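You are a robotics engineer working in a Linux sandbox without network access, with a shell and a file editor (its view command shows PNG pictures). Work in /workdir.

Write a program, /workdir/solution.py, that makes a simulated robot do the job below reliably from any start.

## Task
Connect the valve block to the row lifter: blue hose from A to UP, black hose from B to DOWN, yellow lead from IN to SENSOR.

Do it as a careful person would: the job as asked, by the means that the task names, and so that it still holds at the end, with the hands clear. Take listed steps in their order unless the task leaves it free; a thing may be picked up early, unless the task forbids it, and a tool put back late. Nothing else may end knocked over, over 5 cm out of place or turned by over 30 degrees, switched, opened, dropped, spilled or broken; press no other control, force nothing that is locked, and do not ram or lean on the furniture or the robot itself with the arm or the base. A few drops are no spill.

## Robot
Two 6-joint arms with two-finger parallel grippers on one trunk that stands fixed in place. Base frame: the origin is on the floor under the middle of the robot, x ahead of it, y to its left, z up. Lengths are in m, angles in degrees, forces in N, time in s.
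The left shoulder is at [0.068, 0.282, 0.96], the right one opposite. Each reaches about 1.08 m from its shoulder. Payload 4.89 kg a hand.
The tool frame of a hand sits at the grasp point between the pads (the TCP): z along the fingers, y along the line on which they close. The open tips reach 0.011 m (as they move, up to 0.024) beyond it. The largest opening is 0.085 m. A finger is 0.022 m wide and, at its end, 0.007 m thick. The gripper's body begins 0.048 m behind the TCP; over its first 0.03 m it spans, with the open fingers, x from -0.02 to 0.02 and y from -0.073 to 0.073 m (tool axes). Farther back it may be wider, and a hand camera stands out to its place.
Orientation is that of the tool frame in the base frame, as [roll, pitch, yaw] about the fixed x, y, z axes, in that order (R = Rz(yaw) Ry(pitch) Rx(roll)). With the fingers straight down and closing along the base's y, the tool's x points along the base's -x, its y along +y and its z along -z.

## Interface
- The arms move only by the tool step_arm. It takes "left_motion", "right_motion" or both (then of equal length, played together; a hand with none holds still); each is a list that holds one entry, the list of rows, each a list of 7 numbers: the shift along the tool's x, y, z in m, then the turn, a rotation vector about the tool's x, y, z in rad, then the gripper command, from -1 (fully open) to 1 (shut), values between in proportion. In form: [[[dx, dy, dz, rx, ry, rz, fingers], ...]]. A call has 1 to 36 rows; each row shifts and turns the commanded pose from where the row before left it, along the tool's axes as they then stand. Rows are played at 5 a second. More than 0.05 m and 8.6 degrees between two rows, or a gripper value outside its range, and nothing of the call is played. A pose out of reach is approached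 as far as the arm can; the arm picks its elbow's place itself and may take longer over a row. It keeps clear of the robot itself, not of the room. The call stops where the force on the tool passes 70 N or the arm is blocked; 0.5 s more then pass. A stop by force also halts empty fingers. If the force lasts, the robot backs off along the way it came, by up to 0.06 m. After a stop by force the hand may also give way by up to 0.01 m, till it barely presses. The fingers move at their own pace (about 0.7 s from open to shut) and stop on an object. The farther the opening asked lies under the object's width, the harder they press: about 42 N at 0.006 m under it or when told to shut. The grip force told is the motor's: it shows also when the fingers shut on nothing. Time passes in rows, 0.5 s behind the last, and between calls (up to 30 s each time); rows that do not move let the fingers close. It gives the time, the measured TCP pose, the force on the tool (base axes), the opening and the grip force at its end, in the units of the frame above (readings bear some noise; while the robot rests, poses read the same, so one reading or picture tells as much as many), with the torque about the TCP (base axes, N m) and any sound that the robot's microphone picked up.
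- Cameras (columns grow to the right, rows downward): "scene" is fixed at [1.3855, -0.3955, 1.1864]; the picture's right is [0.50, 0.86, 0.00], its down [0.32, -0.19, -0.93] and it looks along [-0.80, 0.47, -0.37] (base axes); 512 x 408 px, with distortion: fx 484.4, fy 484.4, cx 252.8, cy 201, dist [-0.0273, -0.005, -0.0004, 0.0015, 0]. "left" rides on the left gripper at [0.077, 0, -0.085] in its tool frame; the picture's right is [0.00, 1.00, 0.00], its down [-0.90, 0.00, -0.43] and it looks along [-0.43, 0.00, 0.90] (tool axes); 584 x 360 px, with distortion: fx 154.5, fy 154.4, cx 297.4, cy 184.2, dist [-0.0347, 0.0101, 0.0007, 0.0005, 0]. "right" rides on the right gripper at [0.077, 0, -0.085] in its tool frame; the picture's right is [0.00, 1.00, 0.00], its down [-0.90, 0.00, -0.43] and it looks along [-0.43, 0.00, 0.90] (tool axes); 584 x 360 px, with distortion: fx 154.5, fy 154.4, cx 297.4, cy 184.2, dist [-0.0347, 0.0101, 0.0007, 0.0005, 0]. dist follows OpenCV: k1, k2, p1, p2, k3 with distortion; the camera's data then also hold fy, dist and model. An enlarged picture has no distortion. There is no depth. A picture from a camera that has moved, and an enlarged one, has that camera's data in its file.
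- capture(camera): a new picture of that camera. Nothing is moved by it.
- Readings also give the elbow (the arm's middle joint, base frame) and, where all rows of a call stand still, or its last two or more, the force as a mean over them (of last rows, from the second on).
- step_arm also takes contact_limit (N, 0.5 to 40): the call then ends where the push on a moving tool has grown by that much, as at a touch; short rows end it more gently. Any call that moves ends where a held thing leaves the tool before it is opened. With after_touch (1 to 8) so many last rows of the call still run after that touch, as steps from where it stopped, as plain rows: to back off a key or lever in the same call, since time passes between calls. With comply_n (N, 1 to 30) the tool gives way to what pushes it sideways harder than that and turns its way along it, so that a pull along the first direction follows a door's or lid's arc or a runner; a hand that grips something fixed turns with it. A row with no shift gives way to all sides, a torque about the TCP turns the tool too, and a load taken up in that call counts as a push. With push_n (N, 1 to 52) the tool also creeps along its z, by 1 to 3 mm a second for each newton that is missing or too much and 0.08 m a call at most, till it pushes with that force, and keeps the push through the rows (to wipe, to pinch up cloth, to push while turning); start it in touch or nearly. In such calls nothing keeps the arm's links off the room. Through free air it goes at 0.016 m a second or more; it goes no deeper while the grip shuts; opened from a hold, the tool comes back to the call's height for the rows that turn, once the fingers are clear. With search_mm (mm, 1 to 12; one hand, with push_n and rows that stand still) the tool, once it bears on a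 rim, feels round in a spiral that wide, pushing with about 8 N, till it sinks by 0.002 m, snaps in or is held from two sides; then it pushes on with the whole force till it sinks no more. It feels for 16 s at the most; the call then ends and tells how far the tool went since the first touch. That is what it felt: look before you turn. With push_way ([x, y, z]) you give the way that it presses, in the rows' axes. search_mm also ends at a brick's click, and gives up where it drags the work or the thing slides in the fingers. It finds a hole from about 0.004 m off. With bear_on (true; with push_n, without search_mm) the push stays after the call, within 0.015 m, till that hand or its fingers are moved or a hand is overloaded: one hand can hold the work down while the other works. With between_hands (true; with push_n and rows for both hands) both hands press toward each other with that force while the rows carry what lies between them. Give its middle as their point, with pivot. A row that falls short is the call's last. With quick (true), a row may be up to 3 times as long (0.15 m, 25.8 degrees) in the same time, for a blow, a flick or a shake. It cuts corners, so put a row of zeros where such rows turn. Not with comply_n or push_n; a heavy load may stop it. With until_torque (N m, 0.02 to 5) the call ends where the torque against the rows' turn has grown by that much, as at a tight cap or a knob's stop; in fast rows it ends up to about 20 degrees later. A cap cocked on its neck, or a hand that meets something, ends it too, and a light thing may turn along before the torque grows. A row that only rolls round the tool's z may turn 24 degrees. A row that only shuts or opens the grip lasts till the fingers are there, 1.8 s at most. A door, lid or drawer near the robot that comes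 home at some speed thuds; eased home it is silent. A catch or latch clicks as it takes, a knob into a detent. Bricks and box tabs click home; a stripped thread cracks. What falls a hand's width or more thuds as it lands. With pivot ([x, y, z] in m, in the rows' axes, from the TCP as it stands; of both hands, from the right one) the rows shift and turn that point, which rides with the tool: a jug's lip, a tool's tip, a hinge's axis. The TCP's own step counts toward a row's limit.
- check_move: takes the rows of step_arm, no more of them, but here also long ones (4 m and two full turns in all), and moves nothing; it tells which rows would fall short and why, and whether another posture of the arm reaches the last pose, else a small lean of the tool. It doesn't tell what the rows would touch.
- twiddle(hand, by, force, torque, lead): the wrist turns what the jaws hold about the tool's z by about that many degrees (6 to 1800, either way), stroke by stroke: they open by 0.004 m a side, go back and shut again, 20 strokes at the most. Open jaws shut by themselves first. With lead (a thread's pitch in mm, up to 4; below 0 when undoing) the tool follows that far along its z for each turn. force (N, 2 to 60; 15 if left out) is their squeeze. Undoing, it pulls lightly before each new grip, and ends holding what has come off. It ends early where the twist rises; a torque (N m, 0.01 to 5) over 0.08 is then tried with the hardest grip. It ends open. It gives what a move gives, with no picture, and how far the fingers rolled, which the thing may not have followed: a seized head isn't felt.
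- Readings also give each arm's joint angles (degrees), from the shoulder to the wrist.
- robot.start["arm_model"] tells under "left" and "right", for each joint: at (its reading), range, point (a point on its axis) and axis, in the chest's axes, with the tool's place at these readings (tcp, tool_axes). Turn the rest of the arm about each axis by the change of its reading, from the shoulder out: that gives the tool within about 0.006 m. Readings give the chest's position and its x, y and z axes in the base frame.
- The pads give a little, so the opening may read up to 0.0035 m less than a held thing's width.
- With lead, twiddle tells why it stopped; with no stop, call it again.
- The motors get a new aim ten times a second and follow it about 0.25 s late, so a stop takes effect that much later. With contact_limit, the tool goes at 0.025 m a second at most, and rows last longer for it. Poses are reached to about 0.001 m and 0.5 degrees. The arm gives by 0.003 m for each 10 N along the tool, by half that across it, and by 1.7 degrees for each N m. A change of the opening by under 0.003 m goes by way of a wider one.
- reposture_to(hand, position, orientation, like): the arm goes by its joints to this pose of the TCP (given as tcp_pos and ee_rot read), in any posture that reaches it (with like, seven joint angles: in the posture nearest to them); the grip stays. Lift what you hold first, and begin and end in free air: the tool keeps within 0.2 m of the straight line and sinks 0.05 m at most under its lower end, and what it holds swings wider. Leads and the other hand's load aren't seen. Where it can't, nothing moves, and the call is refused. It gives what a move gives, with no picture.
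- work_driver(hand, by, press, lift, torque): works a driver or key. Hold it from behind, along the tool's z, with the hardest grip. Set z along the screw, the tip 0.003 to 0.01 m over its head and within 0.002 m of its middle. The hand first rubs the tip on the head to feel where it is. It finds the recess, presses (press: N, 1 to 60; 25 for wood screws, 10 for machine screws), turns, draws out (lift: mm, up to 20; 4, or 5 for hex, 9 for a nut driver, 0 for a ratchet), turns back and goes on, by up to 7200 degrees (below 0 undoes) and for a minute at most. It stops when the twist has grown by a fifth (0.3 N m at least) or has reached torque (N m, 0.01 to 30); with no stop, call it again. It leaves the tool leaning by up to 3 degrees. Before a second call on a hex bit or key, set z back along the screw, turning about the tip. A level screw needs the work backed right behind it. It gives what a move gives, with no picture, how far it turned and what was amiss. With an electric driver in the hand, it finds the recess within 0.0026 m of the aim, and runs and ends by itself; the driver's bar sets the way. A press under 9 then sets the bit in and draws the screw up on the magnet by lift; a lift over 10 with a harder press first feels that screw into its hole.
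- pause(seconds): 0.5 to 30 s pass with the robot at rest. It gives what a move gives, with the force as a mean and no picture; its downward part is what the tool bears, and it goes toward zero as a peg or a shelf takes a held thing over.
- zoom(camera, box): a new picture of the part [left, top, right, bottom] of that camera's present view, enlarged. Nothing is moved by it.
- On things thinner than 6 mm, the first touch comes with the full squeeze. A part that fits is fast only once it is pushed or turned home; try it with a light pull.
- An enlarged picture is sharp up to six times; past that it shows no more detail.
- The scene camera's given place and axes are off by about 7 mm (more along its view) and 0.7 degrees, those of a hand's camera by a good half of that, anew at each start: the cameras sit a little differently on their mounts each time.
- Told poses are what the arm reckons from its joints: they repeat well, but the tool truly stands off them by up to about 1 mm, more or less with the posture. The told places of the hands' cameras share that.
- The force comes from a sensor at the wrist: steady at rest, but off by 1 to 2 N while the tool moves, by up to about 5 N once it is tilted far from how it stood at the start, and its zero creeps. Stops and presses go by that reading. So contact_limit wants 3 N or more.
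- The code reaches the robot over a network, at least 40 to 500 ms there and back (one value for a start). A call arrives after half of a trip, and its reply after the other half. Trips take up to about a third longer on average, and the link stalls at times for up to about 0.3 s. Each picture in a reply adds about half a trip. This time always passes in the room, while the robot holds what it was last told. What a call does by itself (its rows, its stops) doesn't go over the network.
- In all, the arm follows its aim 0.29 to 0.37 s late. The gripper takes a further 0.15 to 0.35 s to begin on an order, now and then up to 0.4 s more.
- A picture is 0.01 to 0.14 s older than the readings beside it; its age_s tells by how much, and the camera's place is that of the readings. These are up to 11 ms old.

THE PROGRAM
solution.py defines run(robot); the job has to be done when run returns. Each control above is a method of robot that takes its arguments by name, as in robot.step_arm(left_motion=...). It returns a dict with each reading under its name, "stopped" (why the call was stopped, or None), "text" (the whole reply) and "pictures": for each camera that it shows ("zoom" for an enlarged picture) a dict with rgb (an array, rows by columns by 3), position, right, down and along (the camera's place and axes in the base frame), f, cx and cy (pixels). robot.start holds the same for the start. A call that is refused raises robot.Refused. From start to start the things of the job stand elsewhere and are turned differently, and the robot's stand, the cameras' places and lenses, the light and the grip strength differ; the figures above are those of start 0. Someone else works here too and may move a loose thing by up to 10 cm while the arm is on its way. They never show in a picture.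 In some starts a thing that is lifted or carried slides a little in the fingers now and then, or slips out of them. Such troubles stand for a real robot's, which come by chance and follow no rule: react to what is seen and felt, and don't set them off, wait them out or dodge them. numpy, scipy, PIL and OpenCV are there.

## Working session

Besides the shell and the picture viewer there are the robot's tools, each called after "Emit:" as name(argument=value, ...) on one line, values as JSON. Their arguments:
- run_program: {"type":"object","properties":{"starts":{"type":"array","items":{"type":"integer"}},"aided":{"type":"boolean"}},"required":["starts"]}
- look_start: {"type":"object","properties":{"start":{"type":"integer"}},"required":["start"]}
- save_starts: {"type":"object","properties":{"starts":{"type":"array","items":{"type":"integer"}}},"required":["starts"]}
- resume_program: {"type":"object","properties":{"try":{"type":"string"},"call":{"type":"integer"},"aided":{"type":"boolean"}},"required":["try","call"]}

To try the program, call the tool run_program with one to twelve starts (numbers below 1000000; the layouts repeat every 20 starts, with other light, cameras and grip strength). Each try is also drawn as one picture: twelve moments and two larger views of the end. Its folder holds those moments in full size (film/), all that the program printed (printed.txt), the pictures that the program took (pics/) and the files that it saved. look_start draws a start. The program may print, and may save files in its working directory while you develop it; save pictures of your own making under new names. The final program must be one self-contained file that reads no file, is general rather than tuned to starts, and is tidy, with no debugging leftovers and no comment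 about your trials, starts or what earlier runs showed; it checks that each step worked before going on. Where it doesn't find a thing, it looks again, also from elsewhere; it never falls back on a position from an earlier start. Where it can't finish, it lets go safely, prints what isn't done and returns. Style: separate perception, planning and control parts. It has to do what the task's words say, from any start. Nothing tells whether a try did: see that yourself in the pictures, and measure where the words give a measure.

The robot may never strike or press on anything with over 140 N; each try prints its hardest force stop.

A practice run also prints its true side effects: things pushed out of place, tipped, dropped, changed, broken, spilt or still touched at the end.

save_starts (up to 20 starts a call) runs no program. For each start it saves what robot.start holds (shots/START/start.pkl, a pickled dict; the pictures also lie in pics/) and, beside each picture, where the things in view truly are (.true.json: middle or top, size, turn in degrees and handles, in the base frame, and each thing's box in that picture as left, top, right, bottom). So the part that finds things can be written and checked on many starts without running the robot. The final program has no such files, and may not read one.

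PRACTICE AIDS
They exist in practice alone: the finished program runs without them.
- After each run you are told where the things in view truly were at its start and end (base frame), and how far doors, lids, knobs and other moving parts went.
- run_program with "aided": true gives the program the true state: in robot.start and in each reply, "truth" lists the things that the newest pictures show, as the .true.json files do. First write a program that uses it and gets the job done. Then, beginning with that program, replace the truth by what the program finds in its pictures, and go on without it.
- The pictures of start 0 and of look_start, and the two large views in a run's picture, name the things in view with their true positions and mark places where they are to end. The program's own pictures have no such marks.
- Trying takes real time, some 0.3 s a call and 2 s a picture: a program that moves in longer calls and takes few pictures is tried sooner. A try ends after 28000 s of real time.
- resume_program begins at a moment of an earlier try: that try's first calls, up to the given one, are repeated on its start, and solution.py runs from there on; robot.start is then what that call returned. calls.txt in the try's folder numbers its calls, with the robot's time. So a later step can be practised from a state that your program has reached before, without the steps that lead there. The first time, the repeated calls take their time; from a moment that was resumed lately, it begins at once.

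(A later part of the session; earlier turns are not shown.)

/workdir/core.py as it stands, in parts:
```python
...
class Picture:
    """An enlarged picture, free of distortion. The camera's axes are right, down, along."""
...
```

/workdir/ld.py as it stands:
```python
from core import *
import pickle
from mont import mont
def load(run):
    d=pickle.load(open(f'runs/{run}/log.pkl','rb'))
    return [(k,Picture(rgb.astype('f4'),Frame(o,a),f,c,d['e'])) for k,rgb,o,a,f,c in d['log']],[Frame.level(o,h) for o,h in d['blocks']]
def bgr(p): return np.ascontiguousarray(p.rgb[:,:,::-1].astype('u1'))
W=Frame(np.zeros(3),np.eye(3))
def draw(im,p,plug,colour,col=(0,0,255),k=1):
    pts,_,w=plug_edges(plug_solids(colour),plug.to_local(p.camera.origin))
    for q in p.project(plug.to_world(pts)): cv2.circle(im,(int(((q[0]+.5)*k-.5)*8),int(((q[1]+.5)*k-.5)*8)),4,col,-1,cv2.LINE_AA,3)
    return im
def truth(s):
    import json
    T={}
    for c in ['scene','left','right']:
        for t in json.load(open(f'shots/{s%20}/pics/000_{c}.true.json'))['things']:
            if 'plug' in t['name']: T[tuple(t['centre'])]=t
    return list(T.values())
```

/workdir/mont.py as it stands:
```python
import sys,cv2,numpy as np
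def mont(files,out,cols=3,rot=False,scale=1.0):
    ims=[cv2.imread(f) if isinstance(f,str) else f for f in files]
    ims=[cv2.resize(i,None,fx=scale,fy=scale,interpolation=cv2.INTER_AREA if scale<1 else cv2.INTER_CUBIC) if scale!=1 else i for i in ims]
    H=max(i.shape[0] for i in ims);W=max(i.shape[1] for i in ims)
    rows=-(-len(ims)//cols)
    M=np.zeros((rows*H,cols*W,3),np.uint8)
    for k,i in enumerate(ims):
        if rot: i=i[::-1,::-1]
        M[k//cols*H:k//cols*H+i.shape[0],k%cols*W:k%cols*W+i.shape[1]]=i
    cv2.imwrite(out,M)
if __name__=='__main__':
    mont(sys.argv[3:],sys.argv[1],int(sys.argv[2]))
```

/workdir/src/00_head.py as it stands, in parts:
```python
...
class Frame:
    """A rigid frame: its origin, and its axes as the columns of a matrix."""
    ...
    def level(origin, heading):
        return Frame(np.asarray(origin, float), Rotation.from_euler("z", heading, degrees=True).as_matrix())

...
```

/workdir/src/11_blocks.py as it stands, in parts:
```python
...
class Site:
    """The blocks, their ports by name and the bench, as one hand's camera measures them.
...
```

```bash
cd /workdir; ls runs runs/007_start4; cat runs/007_start4/log.txt | cut -c1-200 | head -150
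```

```text
runs:
002_start0
003_start0
004_start0
005_start0
006_start0
006_start1
006_start11
006_start12
006_start19
006_start2
006_start4
006_start8
007_start4

runs/007_start4:
calls.txt
film
film.png
log.pkl
log.txt
pics
printed.txt
solution.py
SURVEY []
  t=3.2 left n=12 [] [0.3999, 0.2807, 1.42] ht=[0.0, -0.0] F=[-0.1, -0.1, 0.1] gap=0.0853  
  t=6.5 right n=12 [] [0.4998, -0.1001, 1.0803] ht=[45.1, 10.2] F=[0.0, -0.5, -0.3] gap=0.0853  
  t=9.7 right n=8 [] [0.4987, 0.0216, 0.8809] ht=[45.0, 36.0] F=[0.1, -0.4, -1.7] gap=0.0853  
  t=12.9 right n=8 [] [0.5427, 0.0172, 0.854] ht=[80.1, 22.1] F=[0.2, 0.5, -0.6] gap=0.0853  
  t=17.1 right n=13 [] [0.4944, 0.0658, 0.8527] ht=[10.0, 21.9] F=[-0.1, -0.4, -1.1] gap=0.0853  
  t=20.4 right n=8 [] [0.5227, 0.0447, 0.8427] ht=[45.0, 0.0] F=[-0.3, 0.3, -0.1] gap=0.0853  
  t=24.1 right n=11 [] [0.7208, -0.2074, 0.8856] ht=[45.2, 35.8] F=[0.1, -0.5, -2.0] gap=0.0853  
  t=27.3 right n=8 [] [0.7659, -0.2106, 0.8585] ht=[79.9, 22.3] F=[0.3, 0.2, -0.8] gap=0.0853  
  t=31.6 right n=13 [] [0.7176, -0.161, 0.8588] ht=[10.0, 22.1] F=[-0.1, -1.0, -1.2] gap=0.0853  
  t=34.8 right n=8 [] [0.7455, -0.1813, 0.8487] ht=[44.9, 0.1] F=[-0.2, 0.4, -0.1] gap=0.0853  
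   adjust 24 [-0.  -0.3 -1.  -2.2  4.   3.3] ['[552.4, 77.4, 757.6] [0.0, 0.0, 44.8]', '[778.7, -148.6, 757.3] [0.0, 0.0, 44.8]'] 0.05
TRY_TO_CONNECT ['blue', 'A', False]
  t=37.3 right n=3 [] [0.7455, -0.1813, 0.8548] ht=[44.9, 0.1] F=[-0.2, 0.0, -0.4] gap=0.0853  
  t=40.6 right n=12 [] [0.459, 0.0707, 0.9654] ht=[44.9, 0.1] F=[0.0, 0.2, -0.3] gap=0.0853  
   find blue pic 9 ['[378.0, -11.6, 726.9] [0.0, 0.0, 100.0]']
  t=43.0 right n=5 [] [0.4345, 0.0291, 0.8596] ht=[44.9, 0.1] F=[-0.2, 0.4, 0.1] gap=0.0853  
   find blue pic 10 ['[377.7, -10.8, 726.9] [0.0, 0.0, 100.0]']
   fit inspect blue pic10 m=0.68 [379.2, -10.9, 726.9] [-0.2, -2.9, 99.9] | vs guess [-0.4, -1.5, -0.0] [-0.2, -2.9, -0.1]
   grasp None clutter 1096
   grasp None clutter 1096
PULL_FREE ['blue']
  t=46.1 right n=5 [] [0.4486, -0.0449, 0.8949] ht=[44.4, 0.2] F=[-0.4, 0.6, 0.2] gap=0.0853  
   grasp Grasp(tilt=15.0, twist=0.0, set_back=0.0, opening=np.float64(0.03332)) clutter 11560
   grasp Grasp(tilt=15.0, twist=0.0, set_back=0.0, opening=np.float64(0.03332)) clutter 11560
   grasp Grasp(tilt=15.0, twist=0.0, set_back=0.0, opening=np.float64(0.03332)) clutter 11560
   grasp Grasp(tilt=15.0, twist=0.0, set_back=0.0, opening=np.float64(0.03332)) clutter 11560
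   grasp Grasp(tilt=15.0, twist=0.0, set_back=0.0, opening=np.float64(0.03332)) clutter 11560
   pull ('[387.5, -63.3, 744.6] [180.0, 5.0, -83.1]', '[409.9, -118.8, 756.6] [180.0, 5.0, -59.1]') path 50
  t=51.0 right n=13 [] [0.3872, -0.0631, 0.7642] ht=[96.8, 5.0] F=[-0.1, 0.3, 0.1] gap=0.018  
  t=54.2 right n=14 ['contact_limit'] [0.3877, -0.0632, 0.7446] ht=[96.7, 5.0] F=[0.3, 0.3, 0.8] gap=0.018 stopped in row 12 (right hand): the force on the tool changed by as much as was asked; the co
  t=55.7 right n=3 [] [0.3875, -0.0632, 0.7447] ht=[96.8, 5.0] F=[-0.1, 0.3, 0.3] gap=0.018  
  t=57.2 right n=1 [] [0.3875, -0.0632, 0.7448] ht=[96.8, 5.0] F=[0.0, 0.2, 0.1] gap=0.0032  
  t=62.5 right n=22 ['contact_limit'] [0.4097, -0.119, 0.7566] ht=[120.8, 4.9] F=[-0.5, 0.4, -0.1] gap=0.0032  
  t=64.0 right n=1 [] [0.4097, -0.119, 0.7566] ht=[120.8, 4.9] F=[-0.2, 0.6, 0.0] gap=0.0184  
TRY_TO_CONNECT ['blue', 'A', False]
  t=66.2 right n=6 [] [0.4087, -0.1193, 0.8549] ht=[120.8, 4.9] F=[-0.6, 0.4, -0.1] gap=0.0184  
  t=69.7 right n=13 [] [0.4582, 0.0694, 0.9648] ht=[44.8, -0.1] F=[-0.2, -0.3, -0.3] gap=0.0184  
  t=71.6 right n=1 [] [0.4583, 0.0693, 0.9648] ht=[44.8, -0.1] F=[-0.2, -0.1, 0.2] gap=0.0853  
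   find blue pic 12 ['[395.0, -70.6, 726.9] [0.0, 0.0, 100.0]']
  t=74.2 right n=6 [] [0.4517, -0.0301, 0.8601] ht=[44.8, -0.1] F=[0.0, 0.5, 0.5] gap=0.0853  
   find blue pic 13 ['[394.7, -68.9, 726.9] [0.0, 0.0, 100.0]']
   fit inspect blue pic13 m=0.69 [395.7, -70.9, 728.4] [-0.2, -7.0, 102.2] | vs guess [-2.1, -0.6, 1.4] [-0.2, -7.0, 2.2]
   grasp Grasp(tilt=15.0, twist=0.0, set_back=0.0, opening=np.float64(0.03332)) clutter 2560
PICK_UP ['blue']
  t=78.7 right n=13 [] [0.3997, -0.0914, 0.7754] ht=[102.3, 15.2] F=[0.1, 0.1, -0.1] gap=0.0335  
   fit pick_up blue pic14 m=0.62 [395.7, -70.9, 729.9] [-0.3, -6.6, 102.1] | vs guess [0.2, -0.0, 1.5] [-0.1, 0.4, -0.1]
  t=82.3 right n=10 ['contact_limit'] [0.3999, -0.0912, 0.7469] ht=[102.3, 15.2] F=[0.2, 0.2, 0.2] gap=0.0335  
  t=83.8 right n=1 [] [0.3999, -0.0912, 0.7469] ht=[102.3, 15.2] F=[0.3, 0.3, 0.3] gap=0.0173  
CARRY []
  t=89.3 right n=23 [] [0.4864, 0.0818, 0.7767] ht=[45.0, 8.5] F=[-0.1, -0.3, 0.1] gap=0.0173  
INSERT ['blue']
   fit see_held blue pic15 m=0.42 [-16.8, -0.7, 20.7] [169.6, -5.8, 179.6] | vs guess [0.9, -0.7, 1.2] [-10.5, -2.6, 0.4]
   fit see_held blue pic15 m=0.47 [-22.8, -0.3, 26.2] [169.7, -0.2, 179.9] | vs guess [7.7, -0.3, -3.3] [-10.4, -8.2, 0.1]
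  t=92.1 right n=4 [] [0.4878, 0.0842, 0.784] ht=[44.6, 0.2] F=[0.0, 0.2, 0.0] gap=0.0169  
  t=94.6 right n=8 ['contact_limit'] [0.4962, 0.0923, 0.7837] ht=[44.6, 0.2] F=[-0.1, -0.2, 0.0] gap=0.0169  
  t=103.4 right n=3 ['push_n', 'search_mm', 'push_way'] [0.5026, 0.099, 0.781] ht=[44.9, -3.9] F=[-1.4, -0.9, -0.1] gap=0.0169 stopped in row 3 (right hand): it sank and bears again, or is held from t
LET_GO []
  t=104.9 right n=1 [] [0.5026, 0.0989, 0.781] ht=[44.9, -3.9] F=[0.0, 0.0, 0.0] gap=0.0295  
  t=106.6 right n=4 [] [0.504, 0.1011, 0.8108] ht=[44.9, -3.9] F=[0.0, -0.1, 0.0] gap=0.0295  
   fit see_in_port blue pic16 m=0.58 [512.9, 108.5, 756.5] [-8.5, -2.2, 45.7] | vs guess [-3.1, -0.1, -1.1] [-8.5, -2.2, 0.9]
   fit see_in_port blue pic16 m=0.58 [512.8, 108.5, 756.6] [51.5, -2.1, 45.7] | vs guess [-3.2, -0.6, -0.8] [21.5, -1.4, 1.8]
TRY_TO_CONNECT ['blue', 'A', True]
VISIT_PORT ['blue']
  t=109.5 right n=4 [] [0.5037, 0.1007, 0.8544] ht=[44.9, -3.9] F=[-0.3, 0.3, -0.1] gap=0.0396  
  t=111.8 right n=7 [] [0.4965, 0.0919, 0.81] ht=[45.0, 14.8] F=[-0.1, -0.2, -0.2] gap=0.0396  
   fit see_in_port blue pic17 m=0.56 [512.9, 108.7, 756.4] [-7.8, -2.1, 45.7] | vs guess [-2.9, 0.0, -1.1] [-7.8, -2.1, 0.9]
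   fit see_in_port blue pic17 m=0.56 [512.9, 108.7, 756.5] [52.2, -2.1, 45.7] | vs guess [-2.9, -0.5, -1.0] [22.2, -1.4, 1.8]
PUSH_AGAIN []
  t=114.3 right n=3 [] [0.492, 0.088, 0.7989] ht=[45.0, 14.8] F=[0.0, 0.0, -0.5] gap=0.0396  
  t=117.0 right n=9 ['contact_limit'] [0.4968, 0.0922, 0.7743] ht=[45.0, 14.8] F=[0.3, -0.2, -0.1] gap=0.0396  
  t=119.2 right n=1 [] [0.4965, 0.0921, 0.7752] ht=[45.0, 14.9] F=[-0.9, -0.3, 1.2] gap=0.0166  
  t=136.7 right n=3 ['push_n', 'search_mm', 'push_way'] [0.4988, 0.0969, 0.7766] ht=[44.2, 13.4] F=[-4.8, -8.4, 0.7] gap=0.0148  ['the right tool went since the first touch: [0.002, 0.0045, 0.0015]']
LET_GO []
  t=138.8 right n=1 [] [0.4988, 0.0969, 0.7766] ht=[44.2, 13.4] F=[0.0, -0.2, -0.5] gap=0.0299  
  t=140.8 right n=5 [] [0.494, 0.0948, 0.8058] ht=[44.2, 13.6] F=[-0.2, -0.2, -1.0] gap=0.0299  
   fit see_in_port blue pic18 m=0.54 [515.7, 111.8, 756.7] [27.1, -1.8, 44.6] | vs guess [1.2, 0.3, -0.9] [27.1, -1.8, -0.2]
   fit see_in_port blue pic18 m=0.54 [515.7, 111.8, 756.7] [27.1, -1.8, 44.6] | vs guess [1.2, -0.2, -0.9] [-2.9, -1.7, 0.7]
TRY_TO_CONNECT ['blue', 'A', True]
VISIT_PORT ['blue']
  t=143.4 right n=4 [] [0.4937, 0.0949, 0.8549] ht=[44.2, 13.6] F=[0.0, -0.3, -1.0] gap=0.04  
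  t=145.3 right n=5 [] [0.4959, 0.0919, 0.8099] ht=[44.8, 15.0] F=[0.2, -0.1, -0.4] gap=0.04  
   fit see_in_port blue pic19 m=0.56 [515.7, 111.8, 756.8] [26.8, -1.6, 44.7] | vs guess [1.2, 0.3, -0.7] [26.8, -1.6, -0.1]
   fit see_in_port blue pic19 m=0.56 [515.6, 111.8, 756.9] [26.8, -1.6, 44.8] | vs guess [1.2, -0.1, -0.8] [-3.2, -1.4, 0.8]
PUSH_AGAIN []
  t=147.7 right n=3 [] [0.495, 0.092, 0.7993] ht=[44.8, 15.0] F=[0.1, 0.0, -0.5] gap=0.04  
  t=150.4 right n=9 ['contact_limit'] [0.4993, 0.0958, 0.7754] ht=[44.8, 15.0] F=[-0.1, -0.1, -0.5] gap=0.04  
  t=152.2 right n=1 [] [0.4993, 0.0957, 0.7755] ht=[44.7, 15.4] F=[0.6, -0.3, 0.0] gap=0.0151  
  t=156.7 right n=3 ['push_n', 'search_mm', 'push_way'] [0.5018, 0.0979, 0.7763] ht=[45.0, 13.7] F=[-1.3, -0.9, 0.4] gap=0.0151 stopped in row 3 (right hand): it sank and bears again, or is held from 
LET_GO []
  t=158.2 right n=1 [] [0.5018, 0.0979, 0.7763] ht=[45.0, 13.7] F=[-0.2, -0.3, -1.0] gap=0.0299  
  t=159.9 right n=4 [] [0.4969, 0.093, 0.8048] ht=[45.0, 13.9] F=[-0.1, -0.2, -0.9] gap=0.0299  
   fit see_in_port blue pic20 m=0.56 [517.6, 113.8, 756.7] [27.9, 0.1, 45.1] | vs guess [4.0, 0.4, -0.9] [27.9, 0.1, 0.3]
   fit see_in_port blue pic20 m=0.56 [517.6, 113.8, 756.7] [27.9, 0.1, 45.1] | vs guess [4.0, -0.1, -1.0] [-2.1, 0.3, 0.2]
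TRY_TO_CONNECT ['blue', 'UP', False]
  t=162.7 right n=4 [] [0.4968, 0.0929, 0.8543] ht=[45.0, 13.8] F=[-0.1, -0.1, -1.1] gap=0.0299  
  t=166.4 right n=14 [] [0.7673, -0.2426, 0.9639] ht=[45.0, 0.2] F=[-0.3, 0.4, 0.0] gap=0.0299  
  t=168.5 right n=1 [] [0.7673, -0.2428, 0.9638] ht=[45.0, 0.1] F=[-0.3, 0.0, -0.1] gap=0.0853  
   find blue pic 21 ['[643.0, -328.5, 726.9] [0.0, 0.0, -40.0]']
  t=171.1 right n=6 [] [0.6864, -0.2646, 0.8607] ht=[44.5, -0.2] F=[0.2, 0.2, 0.0] gap=0.0853  
   find blue pic 22 ['[643.1, -329.1, 726.9] [0.0, 0.0, -40.0]']
   fit inspect blue pic22 m=0.67 [641.7, -328.4, 727.0] [0.2, -1.6, -42.2] | vs guess [-1.4, -0.4, 0.0] [0.2, -1.6, -2.2]
   grasp Grasp(tilt=15.0, twist=0.0, set_back=0.0, opening=np.float64(0.03332)) clutter 425
PICK_UP ['blue']
  t=176.5 right n=17 [] [0.627, -0.3145, 0.7755] ht=[-42.3, 15.1] F=[0.0, -0.3, 0.1] gap=0.0331  
   fit pick_up blue pic23 m=0.68 [642.4, -328.7, 726.2] [0.1, 0.2, -42.1] | vs guess [0.6, 0.3, -0.8] [-0.1, 1.8, 0.1]
  t=180.1 right n=10 ['contact_limit'] [0.627, -0.3152, 0.7478] ht=[-42.3, 15.1] F=[-0.4, -0.4, 0.2] gap=0.0331  
  t=181.8 right n=1 [] [0.627, -0.3151, 0.7479] ht=[-42.3, 15.1] F=[-0.5, 0.0, 0.5] gap=0.0173  
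CARRY []
  t=187.3 right n=23 [] [0.7472, -0.1819, 0.7787] ht=[44.7, 15.2] F=[0.1, 0.1, -0.1] gap=0.0173  
INSERT ['blue']
   fit see_held blue pic24 m=0.43 [-15.5, -0.5, 28.0] [-179.7, -12.7, -179.8] | vs guess [1.4, -0.5, -1.4] [0.3, -2.5, -0.2]
   fit see_held blue pic24 m=0.43 [-15.5, -0.5, 28.0] [-179.8, -12.7, -179.8] | vs guess [1.4, -0.5, -1.4] [0.3, -2.5, -0.2]
  t=190.0 right n=3 [] [0.7511, -0.1757, 0.7811] ht=[44.7, 12.5] F=[-0.2, 0.0, -0.8] gap=0.0173  
  t=192.8 right n=8 ['contact_limit'] [0.7581, -0.1682, 0.7803] ht=[44.8, 12.1] F=[-0.1, 0.0, -1.2] gap=0.0173 stopped in row 8 (right hand): the force on the tool changed by as much as was asked; the
  t=211.3 right n=3 ['push_n', 'search_mm', 'push_way'] [0.7634, -0.1602, 0.7836] ht=[46.0, 11.1] F=[-6.8, -1.8, -5.0] gap=0.0166  ['the right tool went since the first touch: [0.0022, 0.0048, 0.0034]
LET_GO []
  t=213.2 right n=1 [] [0.7634, -0.1603, 0.7835] ht=[46.0, 11.2] F=[-0.1, -0.1, -0.9] gap=0.0299  
  t=214.9 right n=4 [] [0.7608, -0.1625, 0.8163] ht=[46.0, 11.9] F=[0.2, 0.3, -0.6] gap=0.0299  
   fit see_in_port blue pic25 m=0.55 [776.7, -150.2, 757.2] [9.8, 1.2, 44.2] | vs guess [0.4, 0.2, -0.1] [9.8, 1.2, -0.6]
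   fit see_in_port blue pic25 m=0.55 [776.8, -150.2, 757.1] [9.8, 1.2, 44.2] | vs guess [0.4, 0.2, -0.2] [-20.2, 0.7, -1.1]
TRY_TO_CONNECT ['blue', 'UP', True]
VISIT_PORT ['blue']
  t=217.8 right n=4 [] [0.7608, -0.1625, 0.8549] ht=[46.1, 11.5] F=[0.2, -0.2, -0.7] gap=0.04  
  t=219.7 right n=5 [] [0.7574, -0.17, 0.8099] ht=[44.9, 14.6] F=[0.2, -0.1, -0.2] gap=0.04  
   fit see_in_port blue pic26 m=0.55 [777.0, -150.0, 757.1] [9.7, 1.1, 44.1] | vs guess [0.7, 0.2, -0.2] [9.7, 1.1, -0.7]
   fit see_in_port blue pic26 m=0.55 [777.0, -150.0, 757.1] [9.8, 1.1, 44.1] | vs guess [0.8, 0.1, -0.3] [-20.2, 0.6, -1.2]
PUSH_AGAIN []
  t=222.3 right n=3 [] [0.7559, -0.1712, 0.8005] ht=[44.9, 14.6] F=[0.3, -0.1, -0.4] gap=0.04  
  t=225.0 right n=9 ['contact_limit'] [0.7602, -0.1667, 0.7764] ht=[44.9, 14.6] F=[0.0, 0.0, -0.4] gap=0.04  
  t=226.5 right n=1 [] [0.76, -0.1667, 0.7764] ht=[44.4, 14.6] F=[-1.1, 0.0, -0.2] gap=0.0169  
  t=231.0 right n=3 ['push_n', 'search_mm', 'push_way'] [0.761, -0.1637, 0.7771] ht=[44.6, 14.3] F=[-0.1, -0.7, -0.4] gap=0.0158 stopped in row 3 (right hand): it sank and bears again, or is held from
LET_GO []
  t=232.5 right n=1 [] [0.761, -0.1638, 0.7771] ht=[44.7, 14.4] F=[-0.1, -0.3, -0.4] gap=0.0295  
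  t=234.4 right n=5 [] [0.7548, -0.1688, 0.8065] ht=[44.5, 14.2] F=[-0.2, -0.4, -0.9] gap=0.0295  
   fit see_in_port blue pic27 m=0.55 [778.5, -148.2, 756.5] [18.2, 0.1, 43.2] | vs guess [3.0, 0.4, -0.7] [18.2, 0.1, -1.6]
   fit see_in_port blue pic27 m=0.55 [778.5, -148.2, 756.5] [18.2, 0.1, 43.2] | vs guess [3.0, 0.0, -0.8] [-11.8, -0.7, -1.4]
TRY_TO_CONNECT ['black', 'B', False]
  t=237.1 right n=4 [] [0.7547, -0.1687, 0.8549] ht=[44.5, 14.2] F=[0.1, -0.1, -0.7] gap=0.0295  
  t=240.4 right n=12 [] [0.4577, 0.0693, 0.9654] ht=[44.7, -0.2] F=[0.1, 0.3, 0.0] gap=0.0295  
  t=242.3 right n=1 [] [0.4579, 0.0691, 0.9654] ht=[44.7, -0.2] F=[0.1, 0.0, 0.3] gap=0.0853  
   find black pic 28 ['[348.2, 118.6, 726.9] [0.0, 0.0, 100.0]']
  t=244.9 right n=6 [] [0.405, 0.1596, 0.8606] ht=[44.7, -0.2] F=[0.2, -0.2, 0.6] gap=0.0853  
   find black pic 29 ['[347.2, 117.4, 726.9] [0.0, 0.0, 100.0]', '[261.7, 132.6, 726.9] [0.0, 0.0, 60.0]']
   fit inspect black pic29 m=0.63 [349.1, 118.5, 726.4] [-0.1, -2.8, 98.3] | vs guess [0.7, -2.0, -0.6] [-0.1, -2.8, -1.7]
   grasp Grasp(tilt=15.0, twist=0.0, set_back=0.0, opening=np.float64(0.03332)) clutter 489
PICK_UP ['black']
  t=249.4 right n=12 [] [0.3517, 0.0977, 0.7761] ht=[98.2, 14.9] F=[0.3, 0.4, 0.1] gap=0.0331  
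   fit pick_up black pic30 m=0.65 [349.2, 118.2, 726.5] [0.0, 0.5, 98.2] | vs guess [-0.3, -0.1, 0.2] [0.2, 3.3, -0.1]
  t=253.1 right n=10 ['contact_limit'] [0.3519, 0.0976, 0.7478] ht=[98.2, 14.9] F=[0.7, 0.0, 0.1] gap=0.0331  
```

```bash
cd /workdir; sed -n 150,262p runs/007_start4/log.txt | cut -c1-260
```

```text
  t=253.1 right n=10 ['contact_limit'] [0.3519, 0.0976, 0.7478] ht=[98.2, 14.9] F=[0.7, 0.0, 0.1] gap=0.0331  
  t=254.6 right n=1 [] [0.3519, 0.0976, 0.7478] ht=[98.2, 14.9] F=[0.6, 0.3, 0.2] gap=0.0173  
CARRY []
  t=259.9 right n=22 [] [0.5195, 0.0453, 0.7789] ht=[45.0, 15.5] F=[0.2, 0.3, -0.4] gap=0.0173  
INSERT ['black']
   fit see_held black pic31 m=0.42 [-18.9, -0.1, 29.2] [179.5, -10.1, 179.1] | vs guess [4.9, -0.1, -2.0] [-0.7, -5.4, 0.9]
   fit see_held black pic31 m=0.42 [-18.9, -0.1, 29.2] [179.5, -10.0, 179.1] | vs guess [5.0, -0.1, -2.0] [-0.7, -5.4, 0.9]
  t=262.4 right n=3 [] [0.5221, 0.0482, 0.7832] ht=[43.8, 10.0] F=[0.0, 0.1, -0.7] gap=0.0173  
  t=264.9 right n=8 ['contact_limit'] [0.5298, 0.056, 0.7834] ht=[43.8, 9.8] F=[-3.4, -3.0, -0.2] gap=0.0173  
  t=270.5 right n=3 ['push_n', 'search_mm', 'push_way'] [0.5362, 0.0624, 0.7823] ht=[44.0, 7.3] F=[-1.3, -0.1, -0.4] gap=0.0173 stopped in row 3 (right hand): it sank and bears again, or is held from two sides; the commanded pose is now t ['the right tool went
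LET_GO []
  t=272.2 right n=1 [] [0.5362, 0.0624, 0.7823] ht=[44.0, 7.3] F=[-0.2, 0.1, -0.3] gap=0.0299  
  t=273.9 right n=4 [] [0.5336, 0.0598, 0.812] ht=[44.0, 7.3] F=[0.1, 0.1, -0.4] gap=0.0299  
   fit see_in_port black pic32 m=0.51 [549.4, 74.6, 756.8] [0.4, 0.7, 44.9] | vs guess [-1.0, 0.1, -0.8] [0.4, 0.7, 0.1]
   fit see_in_port black pic32 m=0.51 [549.4, 74.6, 756.8] [0.4, 0.7, 44.9] | vs guess [-1.0, -0.3, -0.7] [-29.6, 0.7, -0.2]
TRY_TO_CONNECT ['black', 'B', True]
VISIT_PORT ['black']
  t=276.6 right n=4 [] [0.5337, 0.0598, 0.8543] ht=[44.0, 7.3] F=[-0.1, 0.3, -0.6] gap=0.04  
  t=278.7 right n=6 [] [0.5314, 0.0567, 0.8097] ht=[45.0, 14.8] F=[0.4, -0.2, -0.4] gap=0.04  
   fit see_in_port black pic33 m=0.56 [549.3, 74.8, 756.5] [0.2, 0.9, 44.9] | vs guess [-1.0, 0.3, -1.1] [0.2, 0.9, 0.1]
   fit see_in_port black pic33 m=0.56 [549.3, 74.8, 756.5] [0.2, 0.9, 44.9] | vs guess [-1.0, -0.3, -1.1] [-29.8, 0.8, -0.3]
PUSH_AGAIN []
  t=281.1 right n=3 [] [0.5286, 0.0544, 0.7996] ht=[45.0, 14.8] F=[0.1, 0.2, -0.4] gap=0.04  
  t=283.8 right n=9 ['contact_limit'] [0.5328, 0.059, 0.7752] ht=[45.0, 14.8] F=[0.0, -0.3, -0.5] gap=0.04  
  t=285.5 right n=1 [] [0.5327, 0.0589, 0.7753] ht=[44.9, 14.8] F=[0.0, -0.7, -0.5] gap=0.0173  
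  t=294.8 right n=3 ['push_n', 'search_mm', 'push_way'] [0.5377, 0.0628, 0.7767] ht=[47.0, 11.2] F=[-1.7, -0.6, -0.7] gap=0.0173 stopped in row 3 (right hand): it sank and bears again, or is held from two sides; the commanded pose is now t ['the right tool wen
LET_GO []
  t=296.5 right n=1 [] [0.5377, 0.0628, 0.7767] ht=[47.0, 11.2] F=[-0.4, -0.3, -0.4] gap=0.0299  
  t=298.2 right n=4 [] [0.5336, 0.0592, 0.8064] ht=[47.0, 11.0] F=[-0.2, 0.1, -0.6] gap=0.0299  
   fit see_in_port black pic34 m=0.56 [552.7, 78.0, 756.8] [-1.1, 1.7, 46.0] | vs guess [3.7, 0.2, -0.8] [-1.1, 1.7, 1.2]
   fit see_in_port black pic34 m=0.56 [552.7, 78.0, 756.8] [58.9, 1.7, 46.0] | vs guess [3.7, -0.2, -0.8] [28.9, 2.1, 0.2]
TRY_TO_CONNECT ['black', 'DOWN', False]
  t=301.1 right n=4 [] [0.5333, 0.0592, 0.854] ht=[47.0, 10.9] F=[-0.2, -0.1, -0.6] gap=0.0299  
  t=304.4 right n=12 [] [0.7679, -0.2419, 0.9659] ht=[44.8, -0.1] F=[-0.4, 0.4, -0.1] gap=0.0295  
  t=306.3 right n=1 [] [0.768, -0.2421, 0.9659] ht=[44.8, -0.1] F=[-0.2, 0.4, 0.0] gap=0.0853  
   find black pic 35 ['[687.7, -244.0, 726.9] [0.0, 0.0, 10.0]']
  t=308.9 right n=6 [] [0.728, -0.1912, 0.861] ht=[44.8, -0.1] F=[0.0, 0.1, 0.2] gap=0.0853  
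   find black pic 36 ['[686.5, -243.2, 726.9] [0.0, 0.0, 10.0]']
   fit inspect black pic36 m=0.65 [685.2, -242.3, 725.5] [0.2, -1.3, 12.0] | vs guess [-1.2, 1.0, -1.4] [0.2, -1.3, 2.0]
   grasp Grasp(tilt=15.0, twist=0.0, set_back=0.0, opening=np.float64(0.03332)) clutter 356
PICK_UP ['black']
  t=312.9 right n=10 [] [0.6648, -0.2468, 0.7764] ht=[12.0, 14.9] F=[0.2, -0.1, -0.4] gap=0.0335  
   fit pick_up black pic37 m=0.67 [685.6, -242.3, 726.5] [-0.1, 0.4, 12.1] | vs guess [0.5, -0.0, 1.0] [-0.2, 1.7, 0.1]
  t=316.5 right n=10 ['contact_limit'] [0.665, -0.2469, 0.7482] ht=[12.0, 14.9] F=[-0.3, -0.5, -0.4] gap=0.0335  
  t=318.1 right n=1 [] [0.6651, -0.2469, 0.7483] ht=[12.0, 14.9] F=[-0.1, -0.5, -0.5] gap=0.0173  
CARRY []
  t=322.6 right n=18 [] [0.7105, -0.1457, 0.7794] ht=[44.7, 15.2] F=[0.2, -0.2, -0.1] gap=0.0173  
INSERT ['black']
   fit see_held black pic38 m=0.42 [-18.0, -0.2, 29.6] [-179.4, -10.9, 179.5] | vs guess [4.2, -0.2, -2.1] [0.5, -4.4, 0.5]
   fit see_held black pic38 m=0.42 [-18.0, -0.2, 29.7] [-179.4, -10.9, 179.5] | vs guess [4.2, -0.2, -2.2] [0.5, -4.5, 0.5]
  t=325.1 right n=3 [] [0.7139, -0.1419, 0.7842] ht=[44.3, 10.8] F=[0.0, -0.4, -0.5] gap=0.0173  
  t=327.6 right n=8 ['contact_limit'] [0.7218, -0.1337, 0.7814] ht=[44.4, 10.7] F=[-1.3, 0.3, -1.2] gap=0.0173  
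  t=333.5 right n=3 ['push_n', 'search_mm', 'push_way'] [0.7273, -0.1283, 0.7822] ht=[44.4, 7.7] F=[-1.4, -0.7, -0.6] gap=0.0173 stopped in row 3 (right hand): it sank and bears again, or is held from two sides; the commanded pose is now t ['the right tool wen
LET_GO []
  t=335.2 right n=1 [] [0.7273, -0.1283, 0.7822] ht=[44.4, 7.7] F=[-0.2, -0.4, -0.1] gap=0.0299  
  t=336.9 right n=4 [] [0.7247, -0.1309, 0.8122] ht=[44.4, 7.4] F=[0.1, -0.1, -0.1] gap=0.0299  
   fit see_in_port black pic39 m=0.54 [740.2, -116.4, 756.6] [-0.4, 0.7, 45.2] | vs guess [-1.7, -0.0, -0.6] [-0.4, 0.7, 0.4]
   fit see_in_port black pic39 m=0.54 [740.1, -116.4, 756.7] [-0.4, 0.7, 45.2] | vs guess [-1.8, -0.3, -0.5] [-30.4, 0.8, -0.0]
TRY_TO_CONNECT ['black', 'DOWN', True]
VISIT_PORT ['black']
  t=339.7 right n=4 [] [0.7245, -0.131, 0.8549] ht=[44.4, 7.4] F=[0.1, -0.1, -0.5] gap=0.04  
  t=341.8 right n=6 [] [0.7227, -0.1343, 0.8101] ht=[44.9, 14.7] F=[0.5, -0.1, -0.2] gap=0.04  
   fit see_in_port black pic40 m=0.61 [740.4, -116.2, 756.5] [-0.4, 0.6, 45.2] | vs guess [-1.5, -0.0, -0.7] [-0.4, 0.6, 0.4]
   fit see_in_port black pic40 m=0.61 [740.4, -116.2, 756.5] [-0.4, 0.6, 45.2] | vs guess [-1.4, -0.4, -0.6] [-30.4, 0.7, 0.0]
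PUSH_AGAIN []
  t=344.5 right n=3 [] [0.7202, -0.1368, 0.8001] ht=[44.9, 14.7] F=[0.2, 0.1, 0.0] gap=0.04  
  t=347.2 right n=9 ['contact_limit'] [0.7244, -0.132, 0.7754] ht=[44.9, 14.7] F=[0.0, -0.5, -0.3] gap=0.04  
  t=348.9 right n=1 [] [0.7243, -0.132, 0.7755] ht=[44.9, 14.7] F=[-0.4, -0.3, -0.5] gap=0.0173  
  t=357.0 right n=3 ['push_n', 'search_mm', 'push_way'] [0.7274, -0.1271, 0.776] ht=[42.5, 13.0] F=[1.2, 0.4, -0.2] gap=0.0173 stopped in row 3 (right hand): it sank and bears again, or is held from two sides; the commanded pose is now t ['the right tool went 
LET_GO []
  t=358.5 right n=1 [] [0.7265, -0.1287, 0.7763] ht=[42.5, 13.0] F=[0.0, 0.0, -0.5] gap=0.0299  
  t=360.2 right n=4 [] [0.722, -0.1333, 0.8048] ht=[42.5, 12.9] F=[-0.1, -0.1, -0.7] gap=0.0299  
   fit see_in_port black pic41 m=0.60 [743.4, -112.5, 756.9] [0.7, 1.1, 43.3] | vs guess [3.3, 0.5, -0.4] [0.7, 1.1, -1.5]
   fit see_in_port black pic41 m=0.60 [743.4, -112.5, 756.9] [0.8, 1.1, 43.3] | vs guess [3.3, 0.2, -0.6] [-29.2, 0.2, -1.8]
TRY_TO_CONNECT ['yellow', 'IN', False]
  t=363.1 right n=4 [] [0.7219, -0.1332, 0.8538] ht=[42.5, 12.9] F=[-0.1, -0.7, -0.7] gap=0.0299  
  t=366.2 right n=11 [] [0.4584, 0.0706, 0.9649] ht=[44.9, -0.0] F=[0.4, -0.3, 0.4] gap=0.0299  
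  t=368.1 right n=1 [] [0.4585, 0.0705, 0.9649] ht=[44.9, -0.0] F=[0.3, -0.2, 0.3] gap=0.085  
   find yellow pic 42 ['[460.3, 237.2, 726.9] [0.0, 0.0, 90.0]', '[738.0, -169.5, 726.9] [0.0, 0.0, -20.0]']
  t=371.0 right n=7 [] [0.4612, 0.1939, 0.8597] ht=[44.9, -0.0] F=[-0.2, -0.4, 0.3] gap=0.085  
   find yellow pic 43 ['[460.7, 237.4, 726.9] [0.0, 0.0, 90.0]']
   fit inspect yellow pic43 m=0.66 [461.1, 236.6, 726.5] [-0.1, -1.4, 90.3] | vs guess [-0.8, -0.3, -0.4] [-0.1, -1.4, 0.3]
   grasp None clutter 302
   grasp None clutter 302
PULL_FREE ['yellow']
  t=373.9 right n=4 [] [0.4865, 0.1614, 0.8944] ht=[44.9, -0.0] F=[0.2, 0.4, 0.3] gap=0.085  
   grasp None clutter 4888
   grasp None clutter 4888
   grasp None clutter 4888
   grasp None clutter 4888
   grasp None clutter 4888
   pull ('[573.8, -11.8, 746.0] [180.0, 30.0, -73.7]', '[621.2, -76.3, 758.0] [180.0, 30.0, -73.7]') path 50
  t=379.4 right n=15 [] [0.5738, -0.0113, 0.7661] ht=[106.5, 29.9] F=[0.9, 0.0, 0.0] gap=0.0184  
  t=382.8 right n=14 ['contact_limit'] [0.574, -0.0113, 0.7462] ht=[106.5, 29.9] F=[0.6, 0.6, 0.7] gap=0.0184 stopped in row 13 (right hand): the force on the tool changed by as much as was asked; the commanded pose now  
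  t=384.2 right n=3 [] [0.574, -0.0113, 0.7462] ht=[106.5, 29.9] F=[0.9, 0.4, 0.0] gap=0.0184  
  t=385.8 right n=1 [] [0.574, -0.0113, 0.7463] ht=[106.5, 29.9] F=[1.1, 0.4, 0.0] gap=0.0029  
  t=391.1 right n=25 ['contact_limit'] [0.6128, -0.0652, 0.7572] ht=[106.6, 30.4] F=[-0.8, 3.7, -0.7] gap=0.0029 stopped in row 23 (right hand): the force on the tool changed by as much as was asked; the commanded pose now  
  t=392.8 right n=1 [] [0.6129, -0.066, 0.7572] ht=[106.1, 29.9] F=[1.0, 0.6, -0.6] gap=0.018  
TRY_TO_CONNECT ['yellow', 'IN', False]
  t=395.1 right n=6 [] [0.6125, -0.0656, 0.8553] ht=[106.1, 29.9] F=[0.5, 0.2, -0.6] gap=0.018  
  t=398.4 right n=12 [] [0.4581, 0.0711, 0.9643] ht=[44.5, -0.2] F=[0.4, 0.2, 0.1] gap=0.018  
  t=400.3 right n=1 [] [0.4581, 0.071, 0.9643] ht=[44.5, -0.2] F=[0.1, -0.2, 0.1] gap=0.0853  
   find yellow pic 45 ['[457.4, 176.5, 726.9] [0.0, 0.0, 120.0]']
  t=402.9 right n=6 [] [0.4619, 0.1368, 0.8603] ht=[44.9, -0.1] F=[-0.6, -0.2, 0.9] gap=0.0853  
   find yellow pic 46 ['[457.4, 176.2, 726.9] [0.0, 0.0, 120.0]']
   fit inspect yellow pic46 m=0.65 [459.4, 177.6, 727.7] [0.0, -0.8, 117.9] | vs guess [0.2, -2.4, 0.8] [0.0, -0.8, -2.1]
   grasp None clutter 766
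   grasp None clutter 766
PULL_FREE ['yellow']
  t=406.0 right n=4 [] [0.5229, 0.1142, 0.8954] ht=[44.9, -0.1] F=[-0.2, 0.0, 0.1] gap=0.0853  
   grasp None clutter 8120
   grasp None clutter 8120
   grasp None clutter 8120
```

View /workdir/runs/007_start4/film.png

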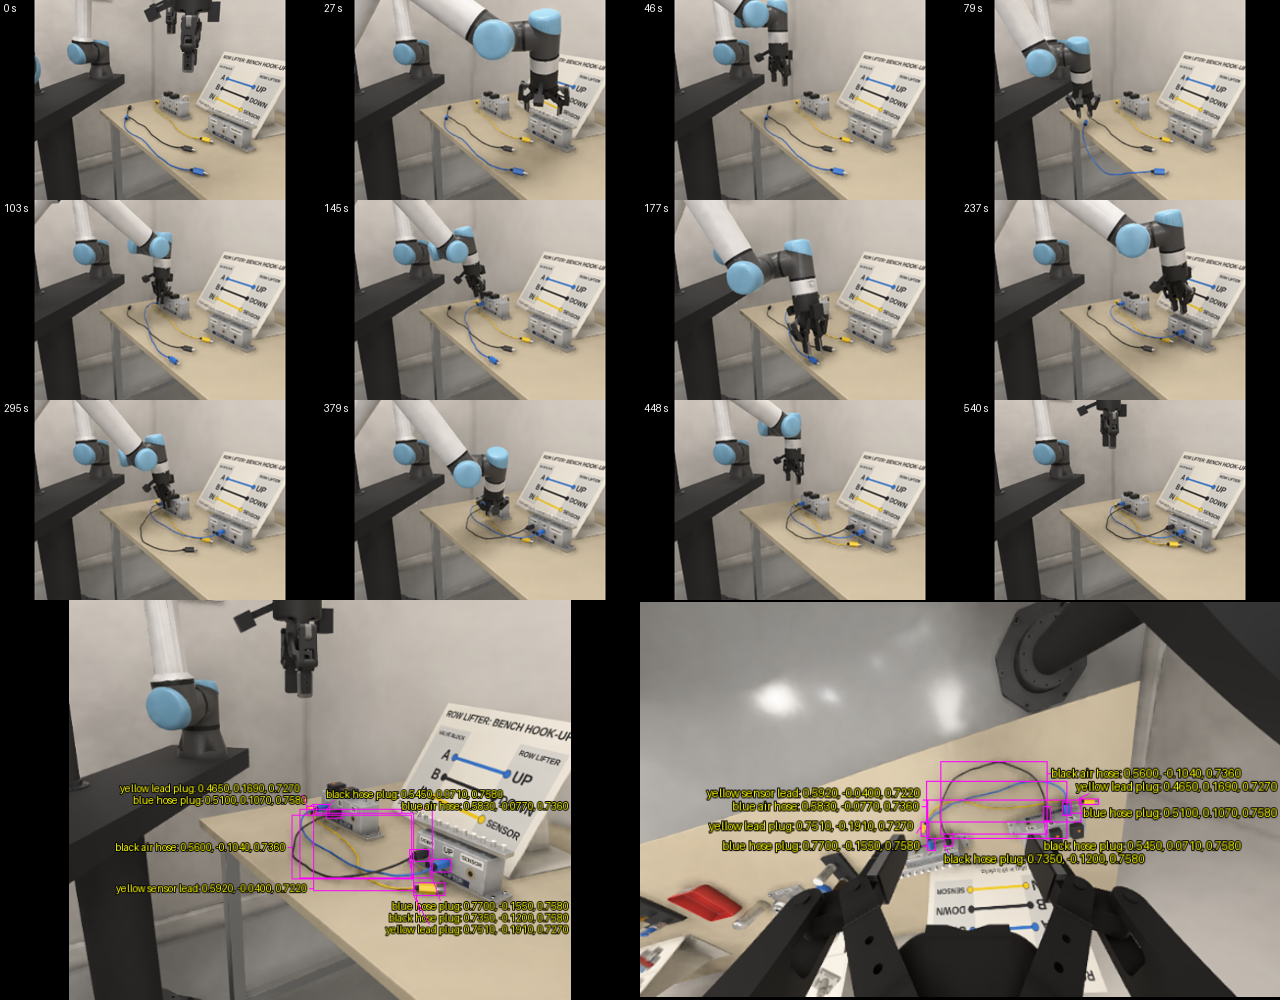

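```bash
cd /workdir; cat >> ld.py <<'EOF'
def loadlog(run):
    d=pickle.load(open(f'runs/{run}/log.pkl','rb'))
    pics=[Picture(rgb.astype('f4'),Frame(o,a),f,c,e) for rgb,o,a,f,c,e in d['pics']]
    fits=[(w,c,i,m,[Frame(*x) for x in fr]) for w,c,i,m,fr in d['fits']]
    sites={k:Site([Frame.level(o,h) for o,h in b],pi) for k,(b,pi) in d['sites'].items()}
    return pics,fits,sites
EOF
cat > t1.py <<'EOF'
from ld import *
pics,fits,sites=loadlog('007_start4')
ims=[]
seen=set()
for w,c,i,m,(b,g,f) in fits[::-1]:
    if w=='see_held' and i not in seen:
        seen.add(i)
        p=pics[i]; k=1.0
        ims.append(draw(bgr(p),p,b@g,c,(0,255,0)))
        ims.append(draw(bgr(p),p,b@f,c,(0,0,255)))
mont(ims,'v/a.png',2,rot=True)
EOF
python3 t1.py; sed -n 263,300p runs/007_start4/log.txt | cut -c1-220; grep -n "push_n" runs/007_start4/log.txt | cut -c150-500
```

```text
   grasp None clutter 8120
   grasp None clutter 8120
   pull None path 8
!! pull_free neither the yellow plug nor its cable can be grasped
!! try_to_connect neither the yellow plug nor its cable can be grasped
PUT_DOWN []
TRY_TO_CONNECT ['yellow', 'IN', False]
  t=409.2 right n=5 [] [0.4588, 0.0694, 0.9646] ht=[44.9, -0.1] F=[-0.1, 0.1, 0.1] gap=0.0853  
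   find yellow pic 48 ['[457.6, 176.6, 726.9] [0.0, 0.0, 120.0]']
  t=411.8 right n=6 [] [0.4625, 0.1373, 0.8595] ht=[44.9, -0.1] F=[-0.1, 0.0, 0.4] gap=0.0853  
   find yellow pic 49 ['[457.9, 176.1, 726.9] [0.0, 0.0, 120.0]']
   fit inspect yellow pic49 m=0.66 [459.7, 177.5, 727.8] [0.1, -0.9, 117.8] | vs guess [0.3, -2.3, 0.8] [0.1, -0.9, -2.2]
   grasp None clutter 846
   grasp None clutter 846
PULL_FREE ['yellow']
  t=414.9 right n=4 [] [0.524, 0.1143, 0.8951] ht=[44.9, -0.1] F=[-0.2, 0.1, 0.0] gap=0.0853  
   grasp None clutter 8085
   grasp None clutter 8085
   grasp None clutter 8085
   grasp None clutter 8085
   grasp None clutter 8085
   pull None path 8
!! pull_free neither the yellow plug nor its cable can be grasped
!! try_to_connect neither the yellow plug nor its cable can be grasped
PUT_DOWN []
TRY_TO_CONNECT ['yellow', 'IN', False]
  t=418.1 right n=5 [] [0.4576, 0.0696, 0.9646] ht=[44.4, 0.2] F=[-0.2, -0.2, -0.3] gap=0.0853  
   find yellow pic 51 ['[457.4, 176.5, 726.9] [0.0, 0.0, 120.0]']
  t=420.7 right n=6 [] [0.4615, 0.1369, 0.8597] ht=[44.4, 0.1] F=[0.1, -0.2, 0.5] gap=0.0853  
   find yellow pic 52 ['[457.6, 176.5, 726.9] [0.0, 0.0, 120.0]']
   fit inspect yellow pic52 m=0.66 [459.6, 177.7, 727.8] [0.4, -0.6, 117.7] | vs guess [0.1, -2.4, 0.9] [0.4, -0.6, -2.3]
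   grasp None clutter 854
   grasp None clutter 854
PULL_FREE ['yellow']
  t=423.5 right n=4 [] [0.5233, 0.1151, 0.8951] ht=[44.4, 0.1] F=[-0.3, 0.0, 0.1] gap=0.0853  
   grasp None clutter 8083
   grasp None clutter 8083
   grasp None clutter 8083
ight hand): it sank and bears again, or is held from two sides; the commanded pose is now t ['the right tool went since the first touch: [0.0057, 0.0059, -0.0029]']
went since the first touch: [0.002, 0.0045, 0.0015]']
right hand): it sank and bears again, or is held from two sides; the commanded pose is now t ['the right tool went since the first touch: [0.0023, 0.0019, 0.0008]', 'heard: snap']
ol went since the first touch: [0.0022, 0.0048, 0.0034]']
 (right hand): it sank and bears again, or is held from two sides; the commanded pose is now t ['the right tool went since the first touch: [0.0008, 0.0027, 0.0007]', 'heard: snap']
(right hand): it sank and bears again, or is held from two sides; the commanded pose is now t ['the right tool went since the first touch: [0.0065, 0.0065, -0.0011]']
 (right hand): it sank and bears again, or is held from two sides; the commanded pose is now t ['the right tool went since the first touch: [0.0048, 0.0037, 0.0014]', 'heard: snap']
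 (right hand): it sank and bears again, or is held from two sides; the commanded pose is now t ['the right tool went since the first touch: [0.0038, 0.0039, 0.0006]']
right hand): it sank and bears again, or is held from two sides; the commanded pose is now t ['the right tool went since the first touch: [0.0029, 0.0045, 0.0007]', 'heard: snap']
```

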